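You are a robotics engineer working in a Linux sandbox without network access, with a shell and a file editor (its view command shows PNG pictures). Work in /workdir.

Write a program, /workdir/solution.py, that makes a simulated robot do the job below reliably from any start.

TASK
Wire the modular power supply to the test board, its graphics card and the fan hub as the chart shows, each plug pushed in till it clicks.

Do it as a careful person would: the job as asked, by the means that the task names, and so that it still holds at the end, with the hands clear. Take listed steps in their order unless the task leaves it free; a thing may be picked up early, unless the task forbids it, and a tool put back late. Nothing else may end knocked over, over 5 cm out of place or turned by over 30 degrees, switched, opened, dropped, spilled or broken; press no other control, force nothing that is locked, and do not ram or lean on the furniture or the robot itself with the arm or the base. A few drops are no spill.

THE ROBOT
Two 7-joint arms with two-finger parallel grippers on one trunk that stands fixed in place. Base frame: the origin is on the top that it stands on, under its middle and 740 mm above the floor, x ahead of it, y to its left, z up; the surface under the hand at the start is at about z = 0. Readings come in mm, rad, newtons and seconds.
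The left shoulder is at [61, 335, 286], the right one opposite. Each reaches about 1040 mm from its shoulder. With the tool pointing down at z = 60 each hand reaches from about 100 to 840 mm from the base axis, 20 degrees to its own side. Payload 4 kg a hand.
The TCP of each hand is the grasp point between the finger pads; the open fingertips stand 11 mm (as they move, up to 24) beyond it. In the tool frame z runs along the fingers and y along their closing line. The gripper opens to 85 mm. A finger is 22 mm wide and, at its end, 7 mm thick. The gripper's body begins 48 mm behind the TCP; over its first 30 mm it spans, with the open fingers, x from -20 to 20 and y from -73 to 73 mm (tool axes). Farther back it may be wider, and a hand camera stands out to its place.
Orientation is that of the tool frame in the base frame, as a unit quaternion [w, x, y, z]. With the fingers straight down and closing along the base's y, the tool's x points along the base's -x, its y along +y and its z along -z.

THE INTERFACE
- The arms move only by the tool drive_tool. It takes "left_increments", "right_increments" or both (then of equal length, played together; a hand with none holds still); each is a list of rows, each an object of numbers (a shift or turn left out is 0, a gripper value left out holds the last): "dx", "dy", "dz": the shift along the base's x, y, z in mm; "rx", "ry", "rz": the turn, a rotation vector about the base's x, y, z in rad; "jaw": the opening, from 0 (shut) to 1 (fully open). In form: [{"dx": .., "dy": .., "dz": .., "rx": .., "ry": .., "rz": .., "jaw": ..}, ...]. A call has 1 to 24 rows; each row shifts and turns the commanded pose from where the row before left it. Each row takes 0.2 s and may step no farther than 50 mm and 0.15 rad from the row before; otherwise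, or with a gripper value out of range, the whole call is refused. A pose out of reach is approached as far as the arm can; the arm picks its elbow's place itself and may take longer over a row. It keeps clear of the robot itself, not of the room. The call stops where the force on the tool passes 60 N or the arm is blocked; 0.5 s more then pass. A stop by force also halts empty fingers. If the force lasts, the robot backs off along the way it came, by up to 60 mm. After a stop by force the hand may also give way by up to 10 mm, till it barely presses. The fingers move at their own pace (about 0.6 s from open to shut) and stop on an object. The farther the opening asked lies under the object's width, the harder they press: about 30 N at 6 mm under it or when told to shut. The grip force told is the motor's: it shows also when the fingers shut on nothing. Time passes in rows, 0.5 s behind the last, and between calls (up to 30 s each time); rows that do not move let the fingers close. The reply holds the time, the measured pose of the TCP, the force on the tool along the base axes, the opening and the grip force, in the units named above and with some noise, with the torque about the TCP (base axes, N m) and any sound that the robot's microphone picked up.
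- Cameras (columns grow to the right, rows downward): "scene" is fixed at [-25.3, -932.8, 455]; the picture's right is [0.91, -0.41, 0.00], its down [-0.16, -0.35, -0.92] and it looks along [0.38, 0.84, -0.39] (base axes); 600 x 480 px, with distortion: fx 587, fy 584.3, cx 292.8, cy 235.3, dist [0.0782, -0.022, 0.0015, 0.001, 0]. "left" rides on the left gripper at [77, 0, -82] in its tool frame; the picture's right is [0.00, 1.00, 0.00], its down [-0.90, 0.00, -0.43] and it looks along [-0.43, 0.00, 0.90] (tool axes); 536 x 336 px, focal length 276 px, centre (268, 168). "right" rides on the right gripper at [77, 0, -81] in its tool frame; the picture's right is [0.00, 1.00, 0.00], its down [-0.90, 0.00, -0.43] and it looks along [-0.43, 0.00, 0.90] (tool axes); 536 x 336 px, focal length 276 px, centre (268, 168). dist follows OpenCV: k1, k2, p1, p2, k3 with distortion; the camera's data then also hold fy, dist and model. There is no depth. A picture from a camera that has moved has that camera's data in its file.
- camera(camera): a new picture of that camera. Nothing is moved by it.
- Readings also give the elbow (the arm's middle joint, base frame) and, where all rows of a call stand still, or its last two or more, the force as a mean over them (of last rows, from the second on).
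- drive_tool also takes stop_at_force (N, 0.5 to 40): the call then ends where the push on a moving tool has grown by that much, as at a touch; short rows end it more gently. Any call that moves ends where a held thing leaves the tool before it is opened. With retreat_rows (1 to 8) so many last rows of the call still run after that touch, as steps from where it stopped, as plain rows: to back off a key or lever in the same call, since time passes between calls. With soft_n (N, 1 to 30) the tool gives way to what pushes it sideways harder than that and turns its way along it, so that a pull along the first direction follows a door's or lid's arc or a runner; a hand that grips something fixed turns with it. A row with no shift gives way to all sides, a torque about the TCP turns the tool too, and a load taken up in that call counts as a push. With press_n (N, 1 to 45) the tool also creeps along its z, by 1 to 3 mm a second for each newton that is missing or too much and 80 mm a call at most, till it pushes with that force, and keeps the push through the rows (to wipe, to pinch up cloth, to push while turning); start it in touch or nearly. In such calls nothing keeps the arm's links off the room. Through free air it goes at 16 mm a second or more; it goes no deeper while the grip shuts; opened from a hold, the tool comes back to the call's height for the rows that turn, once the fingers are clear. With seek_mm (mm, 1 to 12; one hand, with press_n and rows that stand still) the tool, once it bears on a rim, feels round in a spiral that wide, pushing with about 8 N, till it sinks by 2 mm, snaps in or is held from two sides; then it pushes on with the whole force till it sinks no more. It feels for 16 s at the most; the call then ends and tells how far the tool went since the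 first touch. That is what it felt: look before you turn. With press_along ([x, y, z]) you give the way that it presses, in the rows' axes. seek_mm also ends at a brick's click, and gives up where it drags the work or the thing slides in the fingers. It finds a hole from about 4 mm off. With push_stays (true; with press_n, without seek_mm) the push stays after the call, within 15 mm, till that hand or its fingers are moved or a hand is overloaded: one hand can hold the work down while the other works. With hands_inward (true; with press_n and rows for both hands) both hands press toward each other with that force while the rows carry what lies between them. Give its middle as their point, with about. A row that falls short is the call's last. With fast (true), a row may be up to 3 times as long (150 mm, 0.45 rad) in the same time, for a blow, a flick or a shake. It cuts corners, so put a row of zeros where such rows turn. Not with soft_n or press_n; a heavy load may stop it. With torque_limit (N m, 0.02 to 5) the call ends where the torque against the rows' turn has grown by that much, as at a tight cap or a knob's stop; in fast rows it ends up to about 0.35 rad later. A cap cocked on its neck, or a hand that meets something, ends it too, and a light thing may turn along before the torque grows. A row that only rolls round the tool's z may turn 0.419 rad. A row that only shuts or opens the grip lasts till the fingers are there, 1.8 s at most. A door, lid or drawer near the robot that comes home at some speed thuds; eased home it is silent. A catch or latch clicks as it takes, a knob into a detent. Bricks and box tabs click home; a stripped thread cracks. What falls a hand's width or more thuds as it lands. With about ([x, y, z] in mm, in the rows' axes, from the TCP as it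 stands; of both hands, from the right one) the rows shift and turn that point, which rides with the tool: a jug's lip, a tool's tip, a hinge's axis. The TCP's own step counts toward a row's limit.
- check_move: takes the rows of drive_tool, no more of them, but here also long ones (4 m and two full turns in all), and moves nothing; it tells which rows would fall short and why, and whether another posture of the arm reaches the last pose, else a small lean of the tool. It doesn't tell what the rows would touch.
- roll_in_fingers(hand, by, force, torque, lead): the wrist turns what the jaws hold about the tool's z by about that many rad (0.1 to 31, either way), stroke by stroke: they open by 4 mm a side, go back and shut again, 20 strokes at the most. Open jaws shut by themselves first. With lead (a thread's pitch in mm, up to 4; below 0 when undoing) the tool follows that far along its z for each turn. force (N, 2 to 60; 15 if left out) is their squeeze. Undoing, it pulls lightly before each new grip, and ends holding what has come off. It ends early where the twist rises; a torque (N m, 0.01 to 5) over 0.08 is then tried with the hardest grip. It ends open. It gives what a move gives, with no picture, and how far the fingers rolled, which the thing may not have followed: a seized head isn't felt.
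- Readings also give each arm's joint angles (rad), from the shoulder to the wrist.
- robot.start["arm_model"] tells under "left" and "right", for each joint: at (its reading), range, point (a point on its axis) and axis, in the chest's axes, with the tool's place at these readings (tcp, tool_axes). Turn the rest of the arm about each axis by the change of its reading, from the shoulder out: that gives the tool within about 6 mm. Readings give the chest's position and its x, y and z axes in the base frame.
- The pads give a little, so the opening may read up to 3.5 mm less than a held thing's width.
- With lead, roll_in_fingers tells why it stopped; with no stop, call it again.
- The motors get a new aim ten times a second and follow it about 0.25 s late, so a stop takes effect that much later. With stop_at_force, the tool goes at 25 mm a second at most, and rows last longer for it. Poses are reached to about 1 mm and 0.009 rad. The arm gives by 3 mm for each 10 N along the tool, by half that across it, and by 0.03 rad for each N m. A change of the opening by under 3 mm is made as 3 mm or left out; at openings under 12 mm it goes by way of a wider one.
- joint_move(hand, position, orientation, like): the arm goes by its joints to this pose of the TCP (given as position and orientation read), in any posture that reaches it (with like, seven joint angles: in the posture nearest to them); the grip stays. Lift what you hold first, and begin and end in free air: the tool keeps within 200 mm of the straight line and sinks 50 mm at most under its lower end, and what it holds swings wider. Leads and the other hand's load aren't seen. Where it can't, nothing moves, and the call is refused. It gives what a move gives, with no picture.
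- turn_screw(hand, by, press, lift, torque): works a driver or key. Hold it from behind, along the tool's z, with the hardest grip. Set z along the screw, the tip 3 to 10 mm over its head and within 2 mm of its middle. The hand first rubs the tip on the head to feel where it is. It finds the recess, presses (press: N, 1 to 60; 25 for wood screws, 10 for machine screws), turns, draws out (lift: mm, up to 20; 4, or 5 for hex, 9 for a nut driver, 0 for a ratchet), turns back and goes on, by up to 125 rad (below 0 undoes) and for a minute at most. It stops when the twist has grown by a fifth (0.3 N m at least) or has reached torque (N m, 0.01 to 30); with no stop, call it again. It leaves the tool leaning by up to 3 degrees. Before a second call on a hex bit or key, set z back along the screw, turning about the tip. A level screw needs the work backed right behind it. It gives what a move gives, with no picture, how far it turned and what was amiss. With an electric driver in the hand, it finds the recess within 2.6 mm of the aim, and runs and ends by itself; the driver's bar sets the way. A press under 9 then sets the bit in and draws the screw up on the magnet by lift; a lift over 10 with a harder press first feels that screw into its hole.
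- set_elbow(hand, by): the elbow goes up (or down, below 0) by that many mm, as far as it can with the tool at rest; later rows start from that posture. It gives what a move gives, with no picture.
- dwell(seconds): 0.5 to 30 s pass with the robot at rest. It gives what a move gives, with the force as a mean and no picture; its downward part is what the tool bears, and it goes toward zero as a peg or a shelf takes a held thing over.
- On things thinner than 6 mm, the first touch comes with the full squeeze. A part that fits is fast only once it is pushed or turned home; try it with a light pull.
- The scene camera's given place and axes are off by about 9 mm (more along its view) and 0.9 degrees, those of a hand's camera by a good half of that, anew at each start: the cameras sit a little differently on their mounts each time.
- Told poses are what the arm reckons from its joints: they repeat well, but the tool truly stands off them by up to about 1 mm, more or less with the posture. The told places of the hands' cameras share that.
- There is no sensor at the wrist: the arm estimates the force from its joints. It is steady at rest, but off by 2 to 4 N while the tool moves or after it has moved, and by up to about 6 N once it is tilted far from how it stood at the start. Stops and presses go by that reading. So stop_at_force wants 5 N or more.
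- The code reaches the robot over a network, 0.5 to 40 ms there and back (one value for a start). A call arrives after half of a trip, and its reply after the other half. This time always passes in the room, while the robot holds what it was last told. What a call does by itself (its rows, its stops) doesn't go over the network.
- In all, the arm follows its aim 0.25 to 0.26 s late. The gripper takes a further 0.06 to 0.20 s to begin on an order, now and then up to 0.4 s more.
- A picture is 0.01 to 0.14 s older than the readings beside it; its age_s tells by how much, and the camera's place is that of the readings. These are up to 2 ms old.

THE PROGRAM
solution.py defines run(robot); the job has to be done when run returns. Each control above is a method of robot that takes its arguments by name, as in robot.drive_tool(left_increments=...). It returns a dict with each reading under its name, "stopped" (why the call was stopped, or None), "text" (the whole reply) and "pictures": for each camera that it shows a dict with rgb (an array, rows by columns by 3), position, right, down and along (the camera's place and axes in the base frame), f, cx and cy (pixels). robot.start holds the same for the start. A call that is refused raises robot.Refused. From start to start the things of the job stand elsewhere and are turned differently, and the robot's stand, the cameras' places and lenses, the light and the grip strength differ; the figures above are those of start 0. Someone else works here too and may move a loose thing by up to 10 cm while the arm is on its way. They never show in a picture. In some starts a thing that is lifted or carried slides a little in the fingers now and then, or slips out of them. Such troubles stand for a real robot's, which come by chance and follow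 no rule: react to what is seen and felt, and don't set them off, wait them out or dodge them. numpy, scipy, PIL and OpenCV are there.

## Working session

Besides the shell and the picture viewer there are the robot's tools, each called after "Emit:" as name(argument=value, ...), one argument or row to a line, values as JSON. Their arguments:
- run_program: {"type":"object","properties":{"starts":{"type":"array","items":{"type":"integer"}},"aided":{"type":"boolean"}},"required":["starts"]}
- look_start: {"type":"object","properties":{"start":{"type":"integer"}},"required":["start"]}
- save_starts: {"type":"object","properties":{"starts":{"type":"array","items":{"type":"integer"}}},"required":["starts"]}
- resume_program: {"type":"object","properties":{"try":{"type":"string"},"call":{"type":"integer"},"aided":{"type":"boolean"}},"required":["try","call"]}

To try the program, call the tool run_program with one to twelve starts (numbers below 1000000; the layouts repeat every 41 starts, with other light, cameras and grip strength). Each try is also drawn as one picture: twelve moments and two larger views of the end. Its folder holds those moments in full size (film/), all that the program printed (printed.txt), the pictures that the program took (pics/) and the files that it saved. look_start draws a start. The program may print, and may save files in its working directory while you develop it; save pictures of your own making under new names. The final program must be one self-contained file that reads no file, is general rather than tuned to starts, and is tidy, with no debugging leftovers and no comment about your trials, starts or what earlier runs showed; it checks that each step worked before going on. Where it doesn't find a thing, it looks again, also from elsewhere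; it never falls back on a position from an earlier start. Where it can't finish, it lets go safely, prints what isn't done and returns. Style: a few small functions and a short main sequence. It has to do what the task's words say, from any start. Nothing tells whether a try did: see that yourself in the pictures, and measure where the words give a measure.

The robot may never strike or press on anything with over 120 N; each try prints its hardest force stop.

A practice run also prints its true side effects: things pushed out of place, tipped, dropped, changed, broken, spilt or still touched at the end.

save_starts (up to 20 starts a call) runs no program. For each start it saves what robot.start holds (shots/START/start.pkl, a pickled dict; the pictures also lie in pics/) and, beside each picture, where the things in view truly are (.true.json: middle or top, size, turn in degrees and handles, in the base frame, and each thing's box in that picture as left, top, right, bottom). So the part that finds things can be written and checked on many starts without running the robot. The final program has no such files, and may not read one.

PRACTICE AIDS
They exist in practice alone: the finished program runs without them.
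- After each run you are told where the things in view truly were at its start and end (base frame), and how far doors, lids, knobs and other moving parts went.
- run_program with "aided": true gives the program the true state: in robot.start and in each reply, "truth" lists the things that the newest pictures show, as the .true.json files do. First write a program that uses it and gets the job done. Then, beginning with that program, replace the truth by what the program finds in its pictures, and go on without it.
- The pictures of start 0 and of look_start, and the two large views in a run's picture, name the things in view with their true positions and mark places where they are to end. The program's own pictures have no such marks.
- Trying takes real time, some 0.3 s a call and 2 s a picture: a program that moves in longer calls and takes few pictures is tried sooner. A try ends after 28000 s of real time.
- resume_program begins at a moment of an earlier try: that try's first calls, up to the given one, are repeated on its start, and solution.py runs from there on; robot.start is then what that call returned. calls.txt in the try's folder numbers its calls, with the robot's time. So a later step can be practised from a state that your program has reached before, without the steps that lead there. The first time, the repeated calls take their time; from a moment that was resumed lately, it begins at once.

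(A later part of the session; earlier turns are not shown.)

```bash
cd /workdir; cat p3_vision.py p4_things.py p5_cell.py
```

```text
# ---------------------------------------------------------------- seeing

# Log ratios red/green and blue/green and log brightness, each against the mat: means, then spreads.
COLOURS = {'black': ([0.3, -0.1, -1.1], [0.13, 0.08, 0.35]), 'blue': ([-0.08, 0.43, -0.8], [0.16, 0.12, 0.4]),
           'white': ([0.3, -0.16, 0.0], [0.09, 0.06, 0.33]), 'red': ([1.35, -0.1, -1.1], [0.3, 0.13, 0.45]),
           'yellow': ([0.55, -0.8, -0.2], [0.15, 0.25, 0.45]), 'green': ([-0.05, -0.5, -0.4], [0.15, 0.13, 0.35]),
           'mat': ([0, 0, -0.2], [0.05, 0.04, 0.4]), 'wire': None, 'any': ([0, 0, 0], [9, 9, 9])}


def box(colour, x, y, z):
    return Record(colour=colour, low=np.array([min(x), min(y), min(z)], float), high=np.array([max(x), max(y), max(z)], float))


def ray_hits(origin, ways, part):
    """How many times its own length each ray goes till it enters a box; infinite where it misses."""
    ways = 1 / (ways + np.float32(1e-9))
    a, b = (part.low - origin).astype('f') * ways, (part.high - origin).astype('f') * ways
    near, far = np.minimum(a, b), np.maximum(a, b)
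    near, far = np.maximum(np.maximum(near[..., 0], near[..., 1]), near[..., 2]), np.minimum(np.minimum(far[..., 0], far[..., 1]), far[..., 2])
    return np.where((near < far) & (near > 0), near, np.inf)


class Shape:
    """A thing made of boxes, sampled along the rims of its faces and all over them, as far as `reach` from its origin."""

    def __init__(self, parts, step, reach=np.inf):
        self.parts, self.colours = parts, sorted({part.colour for part in parts})
        rows = []
        for part, (k, i, j), side in itertools.product(parts, ((0, 1, 2), (1, 2, 0), (2, 0, 1)), (0, 1)):
            size, e = part.high - part.low, np.eye(3)
            corner, normal = part.low + side * size * e[k], (2 * side - 1) * e[k]
            spread = lambda axis, gap: (np.arange(n := int(np.ceil(size[axis] / gap))) + 0.5)[:, None] / n * size * e[axis]
            tail = lambda along, area: [*along, *normal, area, self.colours.index(part.colour)]
            for a, b in ((i, j), (j, i)):
                line = spread(a, step)
                rows += [[*(corner + p + end * size * e[b]), *tail(size * e[a] / len(line), 0)] for p in line for end in (0, 1)]
            if part.colour != 'any':
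                grid = (spread(i, 1.3 * step)[:, None] + spread(j, 1.3 * step)).reshape(-1, 3)
                rows += [[*(corner + p), *tail([0, 0, 0], size[i] * size[j] / len(grid))] for p in grid]
        rows = np.array(rows, 'f')
        rows = rows[norm(rows[:, :3], axis=1) < reach]
        rows = rows[np.all([box_gap(rows[:, :3] + 0.1 * rows[:, 6:9], part.low, part.high) > -0.01 for part in parts], 0)]
        self.points, self.along, self.normals, self.areas, self.layers = rows[:, :3], rows[:, 3:6], rows[:, 6:9], rows[:, 9], rows[:, 10]
        self.middle = self.points.mean(0)

    def facing(self, eyes):
        """How squarely each sample is seen from each eye; zero where it is turned away or hidden."""
        ways = (self.points - eyes[:, None]).astype('f')
        clear = np.all([ray_hits(eyes[:, None], ways, part) > 0.999 for part in self.parts], 0)
        return np.maximum(-(unit(ways) * self.normals).sum(-1), 0) * clear


class View:
    """A picture, ready for shapes to be held against it. `known` lists the poses and boxes of what else is in it."""

    def __init__(self, picture, camera, tint, known=()):
        self.picture, self.camera, self.tint, self.maps = picture, camera, tint, (None,)
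        self.focus, self.centre = picture['f'], (picture['cx'], picture['cy'])
        image = cv2.GaussianBlur(picture['rgb'].astype('f'), (0, 0), 0.7)
        self.tones = tones(image) - np.r_[tint, 0].astype('f')
        mat = norm(self.tones[..., :2], axis=-1) < 0.1
        self.tones[..., 2] -= np.median(self.tones[..., 2][mat]) if mat.mean() > 0.04 else np.percentile(self.tones[..., 2], 75)
        dx, dy = cv2.Scharr(image, -1, 1, 0) / 32, cv2.Scharr(image, -1, 0, 1) / 32
        edges = np.dstack([(dy * dy - dx * dx).mean(2), -2 * (dx * dy).mean(2)])
        self.edges = edges / (cv2.dilate(norm(edges, axis=2), np.ones((5, 5))) + (1 + 0.015 * image.mean(2)) ** 2)[..., None]
        v, u = np.mgrid[0.5:mat.shape[0]:2, 0.5:mat.shape[1]:2]
        rays = np.dstack([(u - self.centre[0]) / self.focus, (v - self.centre[1]) / self.focus, np.ones_like(u)]) @ camera[:3, :3].T
        depth, behind = np.full(u.shape, 1e4, 'f'), np.full(u.shape, -1, np.int8)
        for T, parts in known:
            eye, ways = apply(inv(T), camera[:3, 3]), (rays @ T[:3, :3]).astype('f')
            for part in parts:
                hits = ray_hits(eye, ways, part)
                behind[hits < depth] = list(COLOURS).index(part.colour)
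                depth = np.minimum(depth, hits)
        self.depth, self.behind = (grid.repeat(2, 0).repeat(2, 1) for grid in (depth, behind))

    def among(self, known, correction=pose()):
        return View(self.picture, correction @ self.camera, self.tint, known)

    def likeness(self, colour):
        mean, spread = np.array(COLOURS[colour], 'f')
        return np.tanh(2 - (self.tones - mean) ** 2 @ spread ** -2 / 3)

    def evidence(self, colour):
        """From -1 to 1, how much each pixel speaks for a new thing of that colour. A known thing that may look so explains it away."""
        if colour == 'wire':
            return -self.likeness('mat') * (self.behind < 0)
        if isinstance(colour, tuple):
            return np.max([self.likeness(strand) for strand in colour], 0)
        explained = np.isin(self.behind, [list(COLOURS).index(name) for name in (colour, 'any')])
        return np.minimum(self.likeness(colour), 1 - explained).astype('f')

    def glance(self, colour, points, blur):
        """The evidence for a colour around points, and which of them are in sight."""
        x, y, z = apply(inv(self.camera), points).T
        u, v = (np.round(k / np.maximum(z, 1) * self.focus + centre).astype(int) for k, centre in zip((x, y), self.centre))
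        inside = (u >= 0) & (u < self.depth.shape[1]) & (v >= 0) & (v < self.depth.shape[0]) & (z > 1)
        seen = self.layers([colour], round(blur * self.focus / np.median(z[inside]) if inside.any() else 0, 1))[v * inside, u * inside]
        return seen[:, 2], inside & (z < seen[:, 3] + 3)

    def layers(self, colours, blur):
        """Blurred maps of edges, colour and depth, one under the other for the colours."""
        if self.maps[0] != (colours, blur):
            soft = lambda image: cv2.GaussianBlur(image, (0, 0), blur) if blur else image
            edges = soft(self.edges) * np.float32(np.hypot(1, blur))
            self.maps = (colours, blur), np.vstack([np.dstack([edges, soft(self.evidence(colour)), self.depth]) for colour in colours])
        return self.maps[1]

    def score(self, shape, poses, blur):
        """How well the shape matches at groups of near poses (groups, n, 4, 4): by edges, by colour, and the most these could be."""
        local = (inv(self.camera) @ poses).astype('f')
        facing = shape.facing(inv(local[:, 0])[:, :3, 3])
        used = facing.any(0) | (np.arange(len(shape.areas)) == 0)
        facing, areas, layers = facing[:, None, used], shape.areas[used], shape.layers[used]
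        x, y, z = np.moveaxis(local[..., :3, :3] @ shape.points[used].T + local[..., :3, 3:], 2, 0)
        tx, ty, tz = np.moveaxis(local[..., :3, :3] @ shape.along[used].T, 2, 0)
        far = np.median(z)
        z = np.maximum(z, 1)
        x, y = x / z, y / z
        tx, ty = tx - x * tz, ty - y * tz
        u, v = x * self.focus + self.centre[0], y * self.focus + self.centre[1]
        height, width = self.depth.shape
        pixels = round(2 * blur * self.focus / max(far, 60)) / 2
        maps = self.layers(shape.colours, pixels)
        seen = cv2.remap(maps, u.reshape(-1, len(areas)), (v + layers * height).reshape(-1, len(areas)), cv2.INTER_LINEAR).reshape(*u.shape, 4)
        shown = (u > 0) & (u < width - 1) & (v > 0) & (v < height - 1) & (z < seen[..., 3] + 3)
        length = np.sqrt(tx * tx + ty * ty) + np.float32(1e-6)
        rims, faces = shown * np.minimum(5 * facing, 1), shown * facing * areas
        return np.stack([(rims * (seen[..., 0] * (tx * tx - ty * ty) + seen[..., 1] * 2 * tx * ty) / length).sum(-1), (faces * seen[..., 2]).sum(-1),
                         (rims * length).sum(-1), faces.sum(-1)])


def told(picture):
    return pose(picture['position'], np.stack([picture[k] for k in ('right', 'down', 'along')], 1))


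def tones(image):
    red, green, blue = np.moveaxis(np.log(image + np.float32(6)), -1, 0)
    return np.dstack([red - green, blue - green, green])


def mat_tint(rgb):
    """The commonest colour in a picture of the mat."""
    ratios = tones(cv2.blur(rgb.astype('f'), (5, 5)))[..., :2].reshape(-1, 2)[::7]
    ratios = ratios[ratios[:, 1] - ratios[:, 0] > np.median(ratios[:, 1] - ratios[:, 0])]
    return np.median(ratios, 0)


def nudge(steps, pivot):
    """Poses that shift by steps[..., :3] and turn by steps[..., 3:] degrees about a pivot."""
    axes = Rot.from_rotvec(steps[..., 3:].reshape(-1, 3), degrees=True).as_matrix().reshape(*steps.shape[:-1], 3, 3)
    return pose(steps[..., :3] + pivot - axes @ pivot, axes)


def fit(shape, views, seeds, spread, blurs, penalty=lambda poses: 0, most=16, keep=1):
    """Climbs from seed poses to those where the shape matches best, by ever smaller random steps, one round for each blur."""
    seeds, spread = np.reshape(seeds, (-1, 4, 4)), np.array(spread, float)

    def worth(poses, blur, weights=(1, 0.15, 0, 0)):
        return np.tensordot(weights, sum(view.score(shape, poses, blur) for view in views), 1) - penalty(poses)
    counts = np.geomspace(min(len(seeds), most), min(keep, len(seeds)), len(blurs)).round().astype(int)
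    for blur, count in zip(blurs, counts):
        if count < len(seeds):
            seeds = seeds[np.argsort(-worth(seeds[:, None], blur)[:, 0])[:count]]
        steps = random.normal(size=(count, int(np.clip(400 / count, 12, 60)), 6)) * spread * (blur + 0.15)
        steps = np.concatenate([0 * steps[:, :1], steps, -steps], 1)
        ranks = np.argsort(np.argsort(-worth(seeds[:, None] @ nudge(steps, shape.middle), blur)))
        weights = 0.6 ** (ranks * 25 / steps.shape[1])
        seeds = seeds @ nudge((weights[..., None] * steps).sum(1) / weights.sum(1)[:, None], shape.middle)
    worths = worth(seeds[:, None], 0, (1, 0.3, -0.2, 0))[:, 0]  # In the end, edges that are due but missing count against a pose.
    return seeds[np.argsort(-worths)], np.sort(worths)[::-1]


def fading(first, rounds):
    return np.geomspace(first + 0.1, 0.1, rounds) - 0.1


def straying(expected, spread, views=()):
    """A penalty on poses for lying off an expected one, whose doubt is `spread` (mm and degrees along its axes).

    A single view tells little of distance, so a shift along its line of sight counts much more."""
    sight = 5 / max(spread[:3]) * unit(apply(inv(expected), views[0].camera[:3, 3])) if len(views) == 1 else np.zeros(3)

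    def penalty(poses):
        off = inv(expected) @ poses
        spin = Rot.from_matrix(off[..., :3, :3].reshape(-1, 3, 3)).as_rotvec(degrees=True).reshape(*off.shape[:-2], 3)
        return ((np.concatenate([off[..., :3, 3], spin], -1) / spread) ** 2).sum(-1) + (off[..., :3, 3] @ sight) ** 2
    return penalty


# ---------------------------------------------------------------- the things of the job

WIDTH = {'black': 52.4, 'blue': 22.6, 'white': 18.8, 'red': 14.6}
LEAD = {'black': 335, 'blue': 335, 'white': 430, 'red': 430}
WIRE = {'black': 12, 'blue': 6, 'white': 8, 'red': 7}
STRANDS = {'black': ('red', 'yellow'), 'blue': ('blue',), 'white': ('yellow',), 'red': ('red',)}
NOSE = {'black': 3.9, 'blue': 2.2, 'white': 3.9, 'red': 3.9}


def span(half):
    return -half, half


def pads(width):
    return [box('any', span(11), side * (width / 2 + np.array(layer)), (tip(width) - 37.2, tip(width)))
            for side in (-1, 1) for layer in ((0.15, 1.6), (1.6, 6.75))]


def hand_parts(width):
    links = [box('any', span(x), (side * width / 2, side * (width / 2 + y)), (-60, tip(width) - z))
             for side in (-1, 1) for x, y, z in ((8, 15, 8), (14, 24, 37))]
    return pads(width) + links + [box('any', span(14), span(73), (-80, -32)), box('any', span(40), span(45), (-300, -75))]


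def plug_parts(colour):
    half = WIDTH[colour] / 2
    pins = [y + np.array(span(1.7)) for y in (-7.7, -2.6, 2.6, 7.7)] if colour == 'blue' else [span(half - 1.35)]
    return [box(colour, (-13.2, 0), span(half), span(5)), box(colour, (-13.6, 7), span(2.9), (7.4, 8.6)), box('wire', (-34, -13.2), span(2), span(2)),
            *[box(colour, (0, 9.8), y, span(NOSE[colour] - 0.15)) for y in pins]]


def socket_parts(colour):
    half, high = WIDTH[colour] / 2 + 0.5, NOSE[colour] + 1.8
    return [box(colour, (0, 13), span(half), span(high)), box('any', (-0.05, 0), span(half - 1.5), span(high - 1.5)),
            box('yellow', (1.5, 4.1), span(3.1), (high, high + 1.4))]


def carried(T, parts):
    """Boxes moved by a pose that turns by right angles only."""
    return [box(part.colour, *apply(T, [part.low, part.high]).T) for part in parts]


def upright(x, y, z, lug):
    return pose([x, y, z], turn('ZY', lug, 90))


# Each fixture with its place on the bench, as seen from the power supply; its largest parts come first.
FIXTURES = {
    'power supply': Record(
        place=pose([0, 0, 0]),
        sockets={'black': pose([-83.3, 35.3, 30]), 'blue': pose([-83.3, -40.8, 30]), 'white': pose([-83.3, 35.3, 63.8]), 'red': pose([-83.3, -40.8, 63.8])},
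        parts=[box('black', span(70), span(74.5), (0, 85))]),
    'test board': Record(
        place=pose([-151, 215.5, 0]),
        sockets={'black': upright(36, -76.3, 32.5, -90), 'white': upright(101, 44.5, 32.5, 0), 'red': upright(-59.5, -60.6, 116.5, 180)},
        parts=[box('white', span(127.5), span(101.6), (0, 8)), box('black', span(114), span(88), (8, 19.5)), box('black', (-70, -53), (-80.5, 60), (26, 103.4)),
               box('any', (-34, 98), (-45.4, -41.6), (19.5, 51.5)), box('black', (-5, 65), (-28, 42), (19.5, 58.6)), box('any', (-53, -51), (-80.5, 95), (19.5, 104.6)),
               box('any', (-72, -52), (95, 96.5), (19.5, 105)), box('any', (-20, 60), (68, 96), (19.5, 50)), box('white', (85, 100), (72, 92), (19.5, 46))]),
    'fan hub': Record(
        place=pose([-241, 0, 0]),
        sockets={'blue': upright(6, 0, 26, 0)},
        parts=[box('black', span(21.2), span(35.2), (0, 12)), box('green', span(19), span(33), (12, 13)), box('white', span(11.5), span(57.5), (0, 2))]
        + [box('white', (-15.3, -10.9), (y - 5, y + 5), (13, 18.6)) for y in (-24, -8, 8, 24)]),
}
BENCH = [part for fixture in FIXTURES.values() for part in carried(fixture.place, fixture.parts[:3])]
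for fixture in FIXTURES.values():
    fixture.parts += [part for colour, T in fixture.sockets.items() for part in carried(T, socket_parts(colour))]
BLACK_LOOP = [box('any', (-172, -142), (35, 70), (30, 60)), box('any', (-170, -138), (70, 180), (42, 90)), box('any', (-156, -108), (130, 180), (60, 124))]
WALLS = [box('any', (230, 400), span(2000), (0, 2000)), box('any', span(2000), (730, 900), (0, 2000))]
CHART, CHART_LEAN = [box('any', (0, 100), span(235), (0, 305))], pose(axes=turn('y', 29))
CHART_FOOT = [box('white', (0, 14), span(210), (0, 0.5)), box('mat', (-14, 0), span(210), (0, 0.4))]
UNSEEN = [box('any', (120, 800), span(800), (0, 125)), box('any', (400, 800), (-150, 800), (0, 270)), box('any', (590, 800), span(800), (0, 2000)),
          box('any', span(800), (480, 800), (0, 2000))]


# ---------------------------------------------------------------- the work cell

UP = (0, 0, 1)
SURROUNDINGS = {(name, colour): Shape(carried(inv(T), fixture.parts), 2, 35 if name == 'test board' else 45)
                for name, fixture in FIXTURES.items() for colour, T in fixture.sockets.items()}


class Cell:
    """The robot and what it knows of the things around it."""

    def __init__(self, robot):
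        self.robot, self.last, self.sounds = robot, robot.start, []
        self.things, self.seated, self.keep_out = {}, {}, [(pose(), UNSEEN)]
        self.left, self.right = self.arms = Arm(self, 'left'), Arm(self, 'right')

    def call(self, what, **arguments):
        try:
            self.last = getattr(self.robot, what)(**arguments)
        except self.robot.Refused as reason:
            raise Trouble(f'a move was refused: {reason}')
        self.sounds.append(str(self.last.get('heard', '')))
        return self.last

    def heard(self, sound, since):
        return sum(sounds.count(sound) for sounds in self.sounds[since:])

    def known(self, arms=None, fixtures=True):
        """The poses and boxes of what the cameras are expected to show."""
        hands = [(arm.tool, hand_parts(arm.width)) for arm in arms or self.arms]
        return hands + [*self.seated.values()] + [*self.things.values()] * fixtures

    def clearance(self, points, table=True):
        """The distance from points to the table, the things on it and the robot's mast."""
        x, y, z = np.moveaxis(points, -1, 0)
        mast = np.stack([40 - 0.35 * (np.clip(z, 100, 700) - 100), 0 * y, np.minimum(z, 700)], -1)
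        gaps = np.minimum(z if table else np.inf, norm(points - mast, axis=-1) - 45)
        for T, parts in [*self.things.values(), *self.seated.values(), *self.keep_out]:
            gaps = np.minimum(gaps, parts_gap(points @ inv(T)[:3, :3].T + inv(T)[:3, 3], parts))
        return gaps

    def hidden(self, point, eyes, arm):
        """From which eyes a known thing or the arm's hand covers the point."""
        ways = (eyes - point).astype('f')
        return np.any([ray_hits(apply(inv(T), point), ways @ T[:3, :3], part) < 1 for T, parts in self.known([arm]) for part in parts], 0)

    def take_turn(self, point):
        """The arm on the side of a point, with the other one out of its way."""
        arm = self.left if point[1] > 0 else self.right
        arm.other.retire()
        return arm

    def socket(self, job):
        return self.things[job.fixture][0] @ FIXTURES[job.fixture].sockets[job.colour]


def parts_gap(points, parts):
    low, high = np.array([(part.low, part.high) for part in parts], 'f').transpose(1, 2, 0)
    out = [np.maximum(low[k] - points[..., k, None].astype('f'), points[..., k, None].astype('f') - high[k]) for k in range(3)]
    return (np.sqrt(sum(np.maximum(k, 0) ** 2 for k in out)) + np.minimum(np.maximum(np.maximum(out[0], out[1]), out[2]), 0)).min(-1)


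def quality(shape, views, T):
    """The shares of a shape's edges and colours that the views bear out."""
    edges, colours, rims, faces = sum(view.score(shape, T[None, None], 0) for view in views).ravel()
    return edges / (rims + 20), colours / (faces + 20)


def calibrate(arm, targets):
    """Takes pictures from above, and finds from them the colour of the mat and, by the fingers, how the camera truly sits."""
    shots = [(arm.look(np.array(target), 400, UP), arm.tool) for target in targets]
    arm.tint = np.median([mat_tint(view.picture['rgb']) for view, _ in shots], 0)
    seeds = nudge(random.normal(size=(3000, 6)) * [6, 6, 9, 0, 0, 0], np.zeros(3))
    fingers, _ = fit(Shape(pads(arm.width), 2), [View(view.picture, arm.lens, arm.tint) for view, _ in shots], seeds,
                     [1, 1, 1, 0.2, 0.2, 0.2], fading(2.5, 40), straying(pose(), [6, 6, 6, 0.4, 0.4, 0.4]), most=40)
    arm.lens = inv(fingers[0]) @ arm.lens
    return [View(view.picture, tool @ arm.lens, arm.tint, [(tool, hand_parts(85))]) for view, tool in shots]


def survey(cell):
    """Finds the fixtures and the chart from above, and gives each arm a place to wait at."""
    views = [view for arm in cell.arms for view in calibrate(arm, [(300, 130 * arm.side, 0), (380, 220 * arm.side, 0), (300, 330 * arm.side, 0)])]
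    shape, grid = Shape(BENCH, 20), np.mgrid[280:700:25, -400:150:25, 0:1].reshape(3, -1).T
    bench = fit(shape, views, pose(grid), [1, 1, 0, 0, 0, 0.3], fading(12, 12), most=4)[0][0]
    print('bench', six(bench), np.round(quality(shape, views, bench), 2))  # dbg
    if quality(shape, views, bench)[1] < 0.2:
        raise Trouble('the power supply and the test board were not found')
    seeds = bench @ nudge(random.uniform(-1, 1, (1500, 6)) * [60, 70, 0, 0, 0, 12] + [0, 305, 0, 0, 0, 0], np.zeros(3))
    chart = fit(Shape(CHART_FOOT, 8), views, seeds, [1, 3, 0, 0, 0, 0.4], fading(6, 12), most=6)[0][0]
    cell.things = {name: (bench @ fixture.place, fixture.parts) for name, fixture in FIXTURES.items()}
    cell.things['chart'], cell.keep_out = (chart @ CHART_LEAN, CHART), [(bench, WALLS)]
    for arm in cell.arms:
        waits = [arm.plan([pose([250, y * arm.side, 400], turn('ZY', 0, 180))]) for y in ((430, 400) if arm.side > 0 else (580, 550))]
        arm.rest = min(waits, key=lambda wait: wait[0])[1][0]
        arm.retire()


def measure_fixture(cell, job):
    """Looks at the job's socket from close by and corrects the pose of its fixture. Returns the views."""
    socket, (T, parts) = cell.socket(job), cell.things[job.fixture]
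    arm, shape = cell.take_turn(socket[:3, 3]), Shape(parts, 2 if job.fixture == 'fan hub' else 5)
    ways = unit(UP - 1.3 * socket[:3, 0]) + [(0, -0.35, 0), (0, 0.35, 0)] - 0.5 * socket[2, 0] * socket[:3, 2]
    shots = [(arm.look(socket[:3, 3], 170, way), cell.known(fixtures=False)) for way in ways]
    views = [view.among(rest) for view, rest in shots]
    seeds = T @ nudge(random.normal(size=(100, 6)) * [4, 4, 0, 0, 0, 0.5], np.zeros(3))
    found = fit(shape, views, seeds, [1, 1, 0, 0, 0, 0.3], fading(2, 14), straying(T, [4, 4, 1, 1, 1, 0.4]), most=4)[0][0]
    print(' fixture', job.fixture, six(found), six(inv(T) @ found), np.round(quality(shape, views, found), 2))  # dbg
    cell.things[job.fixture] = found, parts
    return [view.among(rest + [*cell.things.values()]) for view, rest in shots]


def locate_socket(job, arm, view):
    """Where the job's socket appears to be in a view, in which the arm holds a plug before it."""
    socket = arm.cell.socket(job)
    view = view.among(arm.cell.known(fixtures=False) + [(arm.plug, plug_parts(job.colour))])
    seeds = socket @ pose(random.normal(size=(150, 3)) * 2)
    return fit(SURROUNDINGS[job.fixture, job.colour], [view], seeds, [1, 1, 1, 0, 0, 0], fading(1, 10), straying(socket, [1.5] * 6, [view]), most=3)[0][0]
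```

```bash
cd /workdir; cat p6_plugs.py p7_plan.py
```

```text
# ---------------------------------------------------------------- finding plugs

PLUGS = {colour: Shape(plug_parts(colour), 2 if colour != 'black' else 2.5) for colour in WIDTH}
CORNERS = {colour: [p for part in plug_parts(colour) for p in itertools.product(*zip(part.low, part.high))] for colour in WIDTH}
HEART = np.array([-3., 0, 1])


def spots(cell, colour, views, low, high, step):
    """The points between two corners at which the views agree best on a lump of a plug's colour."""
    def votes(what, blur):
        evidence, seen = np.array([view.glance(what, points, blur) for view in views]).transpose(1, 0, 2)
        return ((evidence + 1) * seen).sum(0) / np.maximum(seen.sum(0), 2)
    points = np.mgrid[tuple(slice(a, b, step) for a, b in zip(low, high))].reshape(3, -1).T.astype(float)
    points = points[votes(colour, 4.5) > 0.65 + 0.003 * points[:, 2]]
    points, found = points[cell.clearance(points) > 1], []
    worth = votes(colour, 4.5) - 0.3 * votes(colour, 10 + WIDTH[colour] / 2) - 0.004 * points[:, 2]
    if colour == 'white':  # So much else is white that its yellow lead must show beside it.
        worth += 2 * np.minimum(votes(STRANDS[colour], 14), 0.5)
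    while len(points) and len(found) < 8:
        near = norm(points - points[worth.argmax()], axis=1) < 14 + WIDTH[colour] / 2
        found.append(points[near & (worth > worth.max() - 0.2)].mean(0))
        points, worth = points[~near], worth[~near]
    return found


def fit_plug(colour, views, spot):
    """The pose of the plug at a spot, however it lies. One that seems to hover just over the table is set down on it."""
    shape, wide, n = PLUGS[colour], WIDTH[colour], 2000
    axes = np.concatenate([Rot.random(n // 2, random).as_matrix(), turn('ZYX', *(random.normal(size=(3, n // 2)) * [[500], [10], [20]]))])
    seeds = pose(spot + random.normal(size=(n, 3)) * 2, axes) @ pose(random.normal(size=(n, 1)) * [0, wide / 5, 0] - HEART)
    height = lambda poses: apply(poses, CORNERS[colour])[..., 2].min(-1)
    sunk = lambda poses: 4 * np.minimum(height(poses) + 0.5, 0) ** 2
    seeds[:, 2, 3] -= np.minimum(height(seeds), 0)
    spread = [1, wide / 20, 1, 4, 4, 2 + 30 / wide]
    best = fit(shape, views, seeds, spread, fading(2.2, 10), sunk, most=40, keep=4)[0][0]
    flips = [pose([-3.5 * (end > 0), y, 0], turn('xz', roll, end)) for roll in (0, 90, 180, 270) for end in (0, 180) for y in (-wide / 5, 0, wide / 5)]
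    P = fit(shape, views, best @ flips, spread, fading(1.2, 14), sunk, most=24, keep=8)[0][0]
    sight = np.mean([view.camera[:3, 3] for view in views], 0) - P[:3, 3]
    return P, pose(-sight / sight[2] * height(P) * (height(P) < 3)) @ P


def plugs_near(arm, colour, spot, most, strict):
    """Looks closely at a spot and at the plugs around it. Returns their poses and the views."""
    views, aims, found = [], [], []
    for _ in range(3):
        aims.append(spot)
        views.append(arm.look(spot, 165, (-0.3, 0.3 * arm.side, 1)))
        views.append(arm.look(spot, 165, UP, views[-1:]))
        points = spots(arm.cell, colour, views, np.maximum(aims[0] - [90, 90, 40], [70, -1e3, 4]), aims[0] + [90, 90, 30], 3)[:most + 1]
        spot = next((point for point in points[:most] if norm(aims - point, axis=1).min() > 35), None)
        if spot is None:
            break
    for point in points:
        seen, P = fit_plug(colour, views, point)
        edges, colours = quality(PLUGS[colour], views, seen)
        note('plug', colour, P, round(seen[2, 3] - P[2, 3], 1), round(edges, 2), round(colours, 2))  # dbg
        if edges * (colours + 0.3) > strict and all(norm(change(P, other)[0]) > 12 for other in found):
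            found.append(P)
            if len(found) == most:
                break
    return found, views


def find_plugs(cell, job):
    """Searches for the lead's loose plugs, where it is expected first and then over the whole table."""
    job.views, visited = [], [(0, 0, 0)]
    for middle in (job.near, job.near + random.normal(size=3) * [60, 60, 0], (300, -330, 0), (300, 330, 0), (330, 0, 0)):
        arm = cell.take_turn(middle)
        with suppress(Trouble):
            job.views = job.views[-4:] + [arm.look(np.array(middle), 370, (0, 0.3 * side, 1)) for side in (arm.side, -arm.side)]
            fresh = [spot for spot in spots(cell, job.colour, job.views, (90, -650, 6), (640, 650, 130), 5) if norm(visited - spot, axis=1).min() > 50
                     and (job.anchor is None or norm(spot - job.anchor[:3, 3]) < LEAD[job.colour])]
            for spot in fresh[:2]:
                note('spot', job.colour, pose(spot))  # dbg
                visited.append(spot)
                found, views = plugs_near(cell.take_turn(spot), job.colour, spot, 2 if job.anchor is None else 1, 0.19 * 0.75 ** job.vain_searches)
                if found:
                    return found, views
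    job.vain_searches += 1
    raise Trouble(f'no loose {job.colour} plug was found')


def refit(colour, views, P, doubt):
    """The pose of a plug that is expected at P, give or take `doubt`. A single view must make a strong case for a large change."""
    def search(doubt):
        seeds = P @ nudge(random.normal(size=(800, 6)) * doubt * np.linspace(0, 2, 800)[:, None], HEART)
        poses, worths = fit(PLUGS[colour], views, seeds, np.minimum(doubt, [1, 1, 1, 4, 4, 3]), fading(max(1, doubt[2] / 3), 14), straying(P, doubt, views), most=10)
        return poses[0], worths[0]
    (close, worth), (far, more) = search(np.minimum(doubt, [0.6, 0.6, 0.6, 1.5, 1.5, 1.5])), search(np.array(doubt))
    found = far if more > (max(worth + 18, 10) if len(views) == 1 else worth) else close
    note('refit', colour, found, six(inv(P) @ found), round(worth), round(more), np.round(quality(PLUGS[colour], views, found), 2))  # dbg
    return found


def trace(cell, colour, views, P):
    """Points 10 mm apart along a lead, from the back of its plug on."""
    bends, n = np.zeros((12, 3)), 1000
    for spread in (0.15, 0.12, 0.1, 0.08, 0.06, 0.04, 0.03):
        tried = bends + random.normal(size=(n, 12, 3)) * spread * random.random((n, 1, 1))
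        points = apply(P, [-13., 0, 0]) + 10 * np.cumsum(unit(np.cumsum(tried, 1) - P[:3, 0]), 1)
        evidence, seen = np.array([view.glance(STRANDS[colour], points.reshape(-1, 3), 15 * spread + 1) for view in views]).transpose(1, 0, 2)
        worth = ((evidence + 0.6) * seen).sum(0).reshape(n, -1) - 10 * (tried ** 2).sum(2) + 0.3 * np.minimum(cell.clearance(points) - 2, 0)
        bends = tried[(best := np.argsort(-worth.sum(1)))[:15]].mean(0)
    borne_out = ((evidence + 0.65) * seen).sum(0).reshape(n, -1)[best[0]] > 0
    return points[best[0]][:np.argmin([*(borne_out[1:] | borne_out[:-1]), False]) + 1]


def plug_in_socket(job, views):
    """The pose of a plug that is seen in the job's socket, by the lead that comes out of it; else None."""
    near = straying(job.socket @ ahead(-4), [2.5, 0.7, 0.7, 1.5, 3, 1.5])
    penalty = lambda poses: near(poses) + 10 * np.maximum((inv(job.socket) @ poses)[..., 0, 3], 0) ** 2
    P = fit(PLUGS[job.colour], views, [job.socket @ ahead(x) for x in np.arange(-8, 0, 0.5)], [1, 0.7, 0.7, 1, 2, 1], fading(0.6, 8), penalty, most=4)[0][0]
    evidence, seen = np.array([view.glance(STRANDS[job.colour], apply(P, np.mgrid[-44:-28:2, -2:3:2, 0:1].reshape(3, -1).T), 1.5) for view in views]).transpose(1, 0, 2)
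    sign = np.where(seen, evidence, -0.7).mean() + 2 * quality(PLUGS[job.colour], views, P)[0]
    print('  in socket?', round(float(sign), 2), six(inv(job.socket) @ P))  # dbg
    return P if sign > -0.2 else None


# ---------------------------------------------------------------- choosing grips and ways

PLAY = 7
HALF_TURN = pose(axes=turn('z', 180))


def leaning(lean, roll=0):
    """A tool that points down at a plug's latch, leant towards its lead and rolled about it."""
    return pose(axes=turn('XYX', roll, -lean, 180))


def finger_points(width):
    """Points on the fingers, both shut on that width and open around it."""
    pad = [(x, y, z) for x in (-11, -5.5, 0, 5.5, 11) for y in (0.5, PLAY + 7) for z in (0, 7, 16, 27)]
    link = [(x * side, PLAY + y, z) for side in (-1, 1) for x, y, z in ((8, 15, 9), (8, 15, 22), (14, 22, 38), (14, 0, 38), (14, 24, 52))]
    return np.array([(x, side * (width / 2 + y), tip(width) - z) for x, y, z in pad + link for side in (-1, 1)])


def grip_table(colour, kind):
    """Tool poses in a plug's frame that hold it by the sides of its body, by the sides of its nose, or flat by its nose and latch."""
    half, nose, stiff = WIDTH[colour] / 2, NOSE[colour], colour == 'black'
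    (rear, fore), high, width, frame = {'body': ((-13, 0), 5, 2 * half, pose()), 'nose': ((2, 9.5), nose, 2 * half - 2.8, pose()),
                                         'flat': ((2, 8), 3.5, nose + 8.6, pose([0, 0, 4.3 - nose / 2], turn('x', 90)))}[kind]
    face = np.mgrid[rear + 0.25:fore:0.5, 0:1, -high + 0.25:high:0.5].reshape(3, -1).T
    spared, table = np.mgrid[-28:2.1, 0:1, -high - 1:high + 1.1].reshape(3, -1).T, []
    for lean, aside, deep in itertools.product(range(-180, 180, 10), np.arange(-10.5, 11, 1.5), range(10)):
        G = ahead((rear + fore) / 2) @ leaning(lean) @ pose([aside, 0, deep - tip(width)])
        under = lambda points, rim: ((np.abs((local := apply(inv(G), points))[:, 0]) < 11 - rim) & (local[:, 2] < tip(width) - rim)).sum() / 4
        area = under(face, 0.6)
        if area > 15 and (kind == 'body' or not under(spared, 0)):
            weak = (40 + 30 * stiff) / np.sqrt(area) + abs(aside) / 20 + 12 * stiff * max(0, 1 - abs(lean - 90) / 35)
            front = apply(G, [(x, 0, tip(width)) for x in span(11)])[:, 0].max()
            table.append(Record(pose=frame @ G, width=width, kind=kind, lean=lean, weak=weak, front=front))
    return table


GRIPS = {(colour, kind): grip_table(colour, kind) for colour in WIDTH for kind in ('body', 'nose', 'flat')}


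def lead_grips(colour, P, lead, k):
    """Grips on the k-th point of the lead of a plug at P."""
    way, width = unit(lead[k - 1] - lead[k + 1]), WIRE[colour]
    side = unit(np.cross(UP, way))
    frame = inv(P) @ pose(lead[k], np.c_[way, side, np.cross(way, side)])
    return [Record(pose=frame @ leaning(lean, roll) @ pose([0, 0, deep - tip(width)]), width=width, kind='lead', lean=lean, weak=10 + k / 2 + 16 / deep + abs(roll) / 20)
            for lean in range(-45, 46, 15) for roll in (-40, -20, 0, 20, 40) for deep in (2, 4, 7, 11)]


def grip_costs(cell, grips, P, margin=0.4):
    """How badly each grip points or crowds the things around a plug at P."""
    tools, costs = P @ np.array([grip.pose for grip in grips]), np.full(len(grips), float(BLOCKED))
    some = tools[:, 2, 2] < margin / 20 - 0.32
    fingers = apply(tools[some], finger_points(grips[0].width))
    gaps = cell.clearance(fingers).min(1)
    costs[some] = crowding(gaps - margin, 4) / 3 + BLOCKED * (gaps < margin) + 3 * (1 + tools[some, 2, 2])
    if grips[0].kind == 'lead':
        costs[some] += 3 * crowding(cell.clearance(fingers, table=False).min(1), 12)
    return costs


def blinds(grip):
    """Whether the hand's camera, with this grip, cannot see both the plug's nose and the socket before it."""
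    x, _, z = apply(grip, [77., 0, -82])
    return not 22 < abs(np.degrees(np.arctan2(-x, z)) % 360 - 90) < 85


def best_grips(cell, grips, *poses):
    """For each lean the grip that does best at all these poses of the plug, with the camera on either side."""
    costs, best = sum(grip_costs(cell, grips, P) for P in poses) + [grip.weak for grip in grips], {}
    for k in np.argsort(costs)[:(costs < BLOCKED).sum()]:
        best.setdefault(grips[k].lean, k)
    return [Record(**{**vars(grips[k]), 'pose': G, 'cost': costs[k] + 7 * (grips[k].kind == 'body' and blinds(G))})
            for k in list(best.values())[:10] for G in (grips[k].pose, grips[k].pose @ HALF_TURN)]


def rolled(P, offset, play):
    """The poses that jaws can roll a plug into by at most `play` degrees, if they meet its sides or, with an offset of 90 degrees, its faces."""
    roll = (np.degrees(np.arctan2(P[2, 1], P[2, 2])) + offset + 90) % 180 - 90
    if abs(P[2, 0]) > 0.85:
        return [P]
    return [P @ pose(axes=turn('x', jaws - roll)) for jaws in 3 * np.unique(np.round(np.clip([-18, 0, 18, roll * (abs(roll) > 18)], roll - play, roll + play) / 3)) if abs(jaws) < 62]


def route(cell, start, goal):
    """Plug poses from a start to a goal, over the things and the leads between them."""
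    for height in range(min(55 + 20 * len(cell.seated), 135), 220, 25):
        a, b = (raised(P, max(0, height - P[2, 3])) for P in (start, goal))
        if cell.clearance(np.linspace(a[:3, 3], b[:3, 3], 20)).min() > 30:
            break
    return np.array([P for P, after in ((a, start), (b, goal)) if P[2, 3] > after[2, 3] + 5] + [goal])


def approach(cell, P, socket):
    return np.array([P, *route(cell, P, socket @ ahead(-32)), socket])


def strain(job, poses):
    """A cost for plug poses that would pull at the lead's other end, given that the lead needs room to bend."""
    if job.anchor is None:
        return np.zeros(len(poses))
    bend = 7.5 * WIRE[job.colour]
    return crowding(LEAD[job.colour] + 10 - 2 * bend - norm(apply(poses, [-bend, 0, 0]) - apply(job.anchor, [-bend, 0, 0]), axis=-1), 70)


def poised(tool, gap):
    """Where a hand comes from to take something that lies: partly from behind and mostly from above."""
    return pose(gap * unit([0, 0, 2.] - tool[:3, 2])) @ tool


def hands_apart(grip, takes):
    """The gaps between a hand with this grip on a plug and the other hand with each of those."""
    tools = inv(grip.pose) @ np.array([take.pose for take in takes])
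    balls, fingers = apply(tools, HAND_BALLS[:, :3]), apply(tools, finger_points(takes[0].width))
    gaps = norm(balls[:, :, None] - HAND_BALLS[:, :3], axis=-1) - HAND_BALLS[:, 3:] - HAND_BALLS[:, 3]
    return np.min([gaps.min((1, 2)) / 2, *(parts_gap(fingers, hand_parts(grip.width + play)).min(1) for play in (0, 2 * PLAY))], 0)


def socket_grips(cell, job):
    """The grips that suit the job's socket, each with the effort that it takes either arm to bring it there.

    Some stay far back on the plug, to leave room for another hand. The stiff black lead gives way towards the latch's far side only."""
    grips = [grip for grip in GRIPS[job.colour, 'body'] if job.colour != 'black' or grip.lean <= 90]
    takes = {take.pose.tobytes(): take for limit in (30, -2, -5) for take in best_grips(cell, [grip for grip in grips if grip.front < limit], job.socket)}
    way = approach(cell, job.socket @ ahead(-32), job.socket)[-3:]
    for take in takes.values():
        take.efforts = {arm: arm.plan(way @ take.pose, None, [arm.other.rest])[0] for arm in cell.arms}
    return list(takes.values())


def take_costs(job, taker, grip):
    """What it costs an arm to take a plug that is held by this grip with each of the grips that suit the socket."""
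    gaps = hands_apart(grip, job.takes)
    costs = [take.cost + take.efforts[taker] / (1 + (take.efforts[taker] < BLOCKED)) for take in job.takes]
    return costs + crowding(gaps - 1.5, 4) / 2 + BLOCKED * ((gaps < 1.5) | (grip.kind in ('body', 'lead')))


def standoff(tool):
    """Where a hand waits before it takes a plug from the other one."""
    return tool @ pose([22, 0, -60])


def plan_direct(job, arm, grip, P, q):
    """The cost of taking the held plug from P straight into the socket."""
    cost = grip_costs(arm.cell, [grip], job.socket @ ahead(-3), -3)[0]
    if grip.kind != 'body' or cost >= BLOCKED:
        return BLOCKED
    return cost + arm.plan(between(*approach(arm.cell, P, job.socket) @ grip.pose), q, [arm.other.rest])[0]


def plan_handover(job, giver, grip, P, q, tries=20):
    """The best place and grip for the other hand to take the plug over and bring it to the socket."""
    cell, taker, n = giver.cell, giver.other, 30000
    takes, best = take_costs(job, taker, grip), Record(cost=BLOCKED)
    if takes.min() >= BLOCKED:
        return best
    which = random.choice(np.flatnonzero(takes < BLOCKED), n)
    twists = Rot.from_rotvec(random.normal(size=(n, 3)) * random.uniform(0.3, 1.3, (n, 1))) * Rot.from_rotvec(random.random((n, 1)) * change(P, job.socket)[1])
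    places = pose((P[:3, 3] + job.socket[:3, 3]) / 2 * [1, 1, 0] + random.uniform([-160, -200, 90], [120, 200, 220], (n, 3)), twists.as_matrix() @ P[:3, :3])
    gives, tools = places @ grip.pose, places @ np.array([take.pose for take in job.takes])[which]
    detour = (angle(places, P) + angle(places, job.socket) - angle(P, job.socket)) * WIRE[job.colour]
    costs = (takes[which] + detour / 3 + BLOCKED * (detour > 24) + strain(job, places)
             + sum(norm(places[:, :3, 3] - T[:3, 3], axis=1) for T in (P, job.socket)) / 100 + 2 * angle(P, job.socket)
             + 8 * (np.maximum(gives[:, 2, 2] + 0.7, 0) + np.maximum(tools[:, 2, 2] + 0.7, 0) + np.abs(tools[:, 2, 1]) / 2) + 6 * (tools[:, 2, 0] < 0))
    wrists = [apply(T, [0, 0, -HAND]) for T in (gives, tools)]
    costs += crowding((wrists[1] - wrists[0])[:, 1] * taker.side, 250) + sum(arm.stretch(wrist) for arm, wrist in zip((giver, taker), wrists))
    few = np.argsort(costs)[:3000]
    costs[few] += crowding(cell.clearance(places[few, :3, 3]) - 45, 50)
    for k in few[np.argsort(costs[few] + giver.roughly(gives[few]) + taker.roughly(standoff(tools[few])))[:tries]]:
        cost, chain = giver.plan(between(P @ grip.pose, *route(cell, P, places[k]) @ grip.pose), q, [taker.rest])
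        if costs[k] + cost < best.cost:
            path = [standoff(tools[k]), tools[k]] + between(*approach(cell, places[k], job.socket) @ job.takes[which[k]].pose)
            more, postures = taker.plan(path, None, [chain[-1], chain[-1], giver.rest])
            if costs[k] + cost + more < best.cost:
                best = Record(cost=costs[k] + cost + more, place=places[k], tool=tools[k], posture=postures[0])
    return best


def choose_take(job, giver):
    """The grip with which the waiting hand can best take the plug, as it now sits in the other one, and bring it to the socket."""
    taker, P = giver.other, giver.plug
    costs = take_costs(job, taker, giver.grip) + [15 * angle(P @ take.pose, taker.tool) for take in job.takes]
    for k in np.argsort(costs)[:min(8, (costs < BLOCKED).sum())]:
        there, onward = between(taker.tool, P @ job.takes[k].pose), between(*approach(giver.cell, P, job.socket) @ job.takes[k].pose)
        if taker.plan(there + onward, taker.joints, [giver.joints] * len(there) + [giver.rest])[0] < BLOCKED:
            return job.takes[k]
    raise Trouble('the plug has turned in the fingers')


def clutter(views, points):
    """The share of points that something loose lies on."""
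    evidence, seen = np.array([view.glance('wire', points.reshape(-1, 3), 0) for view in views]).transpose(1, 0, 2)
    return np.clip(np.where(seen, evidence, 0.3).min(0), 0, 1).reshape(points.shape[:-1]).mean(-1)


def holds(cell, job, plug, views):
    """The ways to hold a plug: what the grip is for, the plug's pose once it is held, and the grips."""
    for P in rolled(plug, 90, 30):
        yield 'handover', P, best_grips(cell, GRIPS[job.colour, 'flat'], P)
    for P in rolled(plug, 0, 75 * NOSE[job.colour] / WIDTH[job.colour] * (job.colour != 'black')):
        yield 'socket', P, best_grips(cell, GRIPS[job.colour, 'body'], P, job.socket)
        yield 'handover', P, best_grips(cell, GRIPS[job.colour, 'nose'], P)
        yield 'table', P, best_grips(cell, GRIPS[job.colour, 'body'], P)[:6]
    lead = trace(cell, job.colour, views, plug)
    for k in range(1, len(lead) - 1):
        yield 'table', plug, best_grips(cell, lead_grips(job.colour, plug, lead, k), plug)[:8]


def pick_options(cell, job, plug, views):
    """The grips on a plug that either arm can reach, with their costs."""
    for use, P, grips in holds(cell, job, plug, views):
        onward = approach(cell, P, job.socket) if use == 'socket' else np.array([P, raised(P, 80)])
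        for grip, arm in itertools.product(grips, cell.arms):
            tool = P @ grip.pose
            later = take_costs(job, arm.other, grip).min() if use == 'handover' else 0
            if later + arm.roughly(tool[None])[0] < BLOCKED:
                effort, chain = arm.plan([poised(tool, 60), tool] + between(*onward @ grip.pose), None, [arm.other.rest])
                landing = [(x, side * (grip.width / 2 + y), tip(grip.width)) for x in (-10, -5, 0, 5, 10) for y in (4, 9, 14) for side in (-1, 1)]
                cost = (grip.cost + 40 * clutter(views, apply(tool, landing)) + norm(change(plug, job.socket)[0]) / 8 + 25 * angle(P, plug)
                        + (use == 'socket') * (20 + WIDTH[job.colour] / 2) * abs(P[2, 0] - job.socket[2, 0])
                        + sum(3 + 10 * (angle(T, tool) < 0.15) + 6 * (norm(change(T, tool)[0]) < 15) for kind, T in job.tried if kind == grip.kind))
                if effort < BLOCKED:
                    yield Record(use=use, cost=cost, effort=effort, later=later, arm=arm, grip=grip, plug=plug, held=P, postures=chain)


def plan_pick(cell, job, plugs, views):
    """Which plug to take, with which hand, grip and posture."""
    options, best = [option for plug in plugs for option in pick_options(cell, job, plug, views)], Record(total=np.inf)
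    options.sort(key=lambda option: option.cost + option.effort + option.later)
    for (use, extra), arm in itertools.product((('socket', 0), ('handover', 0), ('table', 85)), cell.arms):
        for option in [option for option in options if option.use == use and option.arm is arm][:5]:
            if option.cost + option.later + extra < best.total:
                start = (job, arm, option.grip, option.held, option.postures[1])
                onward = 10 * (arm.side * job.home[1] < 0) if use == 'table' else plan_direct(*start) if use == 'socket' else plan_handover(*start).cost
                option.total = option.cost + option.effort / 2 + extra + onward
                print('  option', use, arm.name, option.grip.kind, option.grip.lean, option.grip.pose[:3, 0].round(1), round(option.grip.pose[0, 3]), round(option.cost, 1), round(option.effort, 1), round(option.total, 1))  # dbg
                best = min(best, option, key=lambda option: option.total)
    if not options:
        raise Trouble(f'no hand can get at the {job.colour} plug')
    return best


def retake_costs(job, cell, places):
    """A rough cost of taking a plug from each place again, even if it comes to lie a little turned.

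    For an upright socket it is taken by its nose, and best by the arm that its latch is to face."""
    level = pose(places[:, :3, 3] * [1, 1, 0] + [0, 0, 5.3], turn('z', np.degrees(np.arctan2(places[:, 1, 0], places[:, 0, 0]))))
    roomiest, upright = level[cell.clearance(level[:, :3, 3], table=False).argmax()], job.socket[2, 0] < -0.5
    grips = best_grips(cell, GRIPS[job.colour, 'nose'], roomiest) if upright else best_grips(cell, GRIPS[job.colour, 'body'], roomiest, job.socket)
    costs = [np.full(len(level), 70)]
    for grip in grips[:12]:
        turned = [level @ pose(axes=turn('z', yaw)) for yaw in (0, -8, 12)]
        fingers = [grip_costs(cell, [grip] * len(P), P) for P in turned]
        for arm in cell.arms:
            exact, *others = [arm.roughly(P @ grip.pose) + cost for P, cost in zip(turned, fingers)]
            onward = 40 * max(0, -arm.side * job.socket[1, 2]) if upright else arm.roughly((job.socket @ grip.pose)[None])
            costs.append(exact + np.minimum(others, 30).sum(0) / 3 + onward + grip.cost / 2)
    return np.min(costs, 0) + 2 * angle(level, job.socket)


def plan_lay_down(job, arm):
    """Tool poses that bring the held plug to a free place on the table, where it is easy to take again.

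    A stiff lead lets it lie only where it points away from the hinge, the point at which the lead bends."""
    cell, P, n = arm.cell, arm.plug, 30000
    tilts = random.uniform([0, -20, -180], [360, 50, 180], (n, 3)) * np.c_[np.ones(n), np.repeat(random.random((n, 1)) < 0.5, 2, 1)]
    places = pose(random.uniform(np.clip(P[:3, 3] - 280, [130, -540, 0], [600, 540, 0]), np.clip(P[:3, 3] + 280, [130, -540, 0], [600, 540, 0]), (n, 3)), turn('ZYX', *tilts.T))
    places[:, 2, 3] += 2 - apply(places, np.r_[CORNERS[job.colour], apply(arm.grip.pose, finger_points(arm.grip.width))])[..., 2].min(1)
    costs = (angle(places, P) * (WIRE[job.colour] / 6) ** 2 + norm(places[:, :3, 3] - job.home, axis=1) / 60 + 2 * strain(job, places) + 10 * norm(places[:, 2, :3] - UP, axis=1)
             + 10 * np.maximum((places @ arm.grip.pose)[:, 2, 2] + 0.7, 0) + 4 * crowding(cell.clearance(places[:, :3, 3], table=False) - 30, 50))
    sway = (places[:, :3, 3] - job.hinge) * [1, 1, 0]
    costs += (WIRE[job.colour] / 6) ** 4 * (norm(places[:, :3, 0] - unit(sway), axis=1) + np.maximum(1 - norm(sway, axis=1) / 90, 0))
    places, costs = places[np.argsort(costs)[:1200]], np.sort(costs)[:1200]
    around = places[:, None, :3, 3] * [1, 1, 0] + np.mgrid[-45:46:15, -45:46:15, 3:4].reshape(3, -1).T
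    costs += 50 * clutter(job.views, around) + arm.roughly(raised(places @ arm.grip.pose, 40)) + retake_costs(job, cell, places) / (1 + (job.colour != 'black'))
    ways = [np.array([*route(cell, P, raised(places[k], 15)), places[k]]) @ arm.grip.pose for k in np.argsort(costs)[:12]]
    efforts = [arm.plan(between(arm.tool, *way), arm.joints)[0] for way in ways]
    return ways[np.argmin(np.sort(costs)[:12] + efforts)]
```

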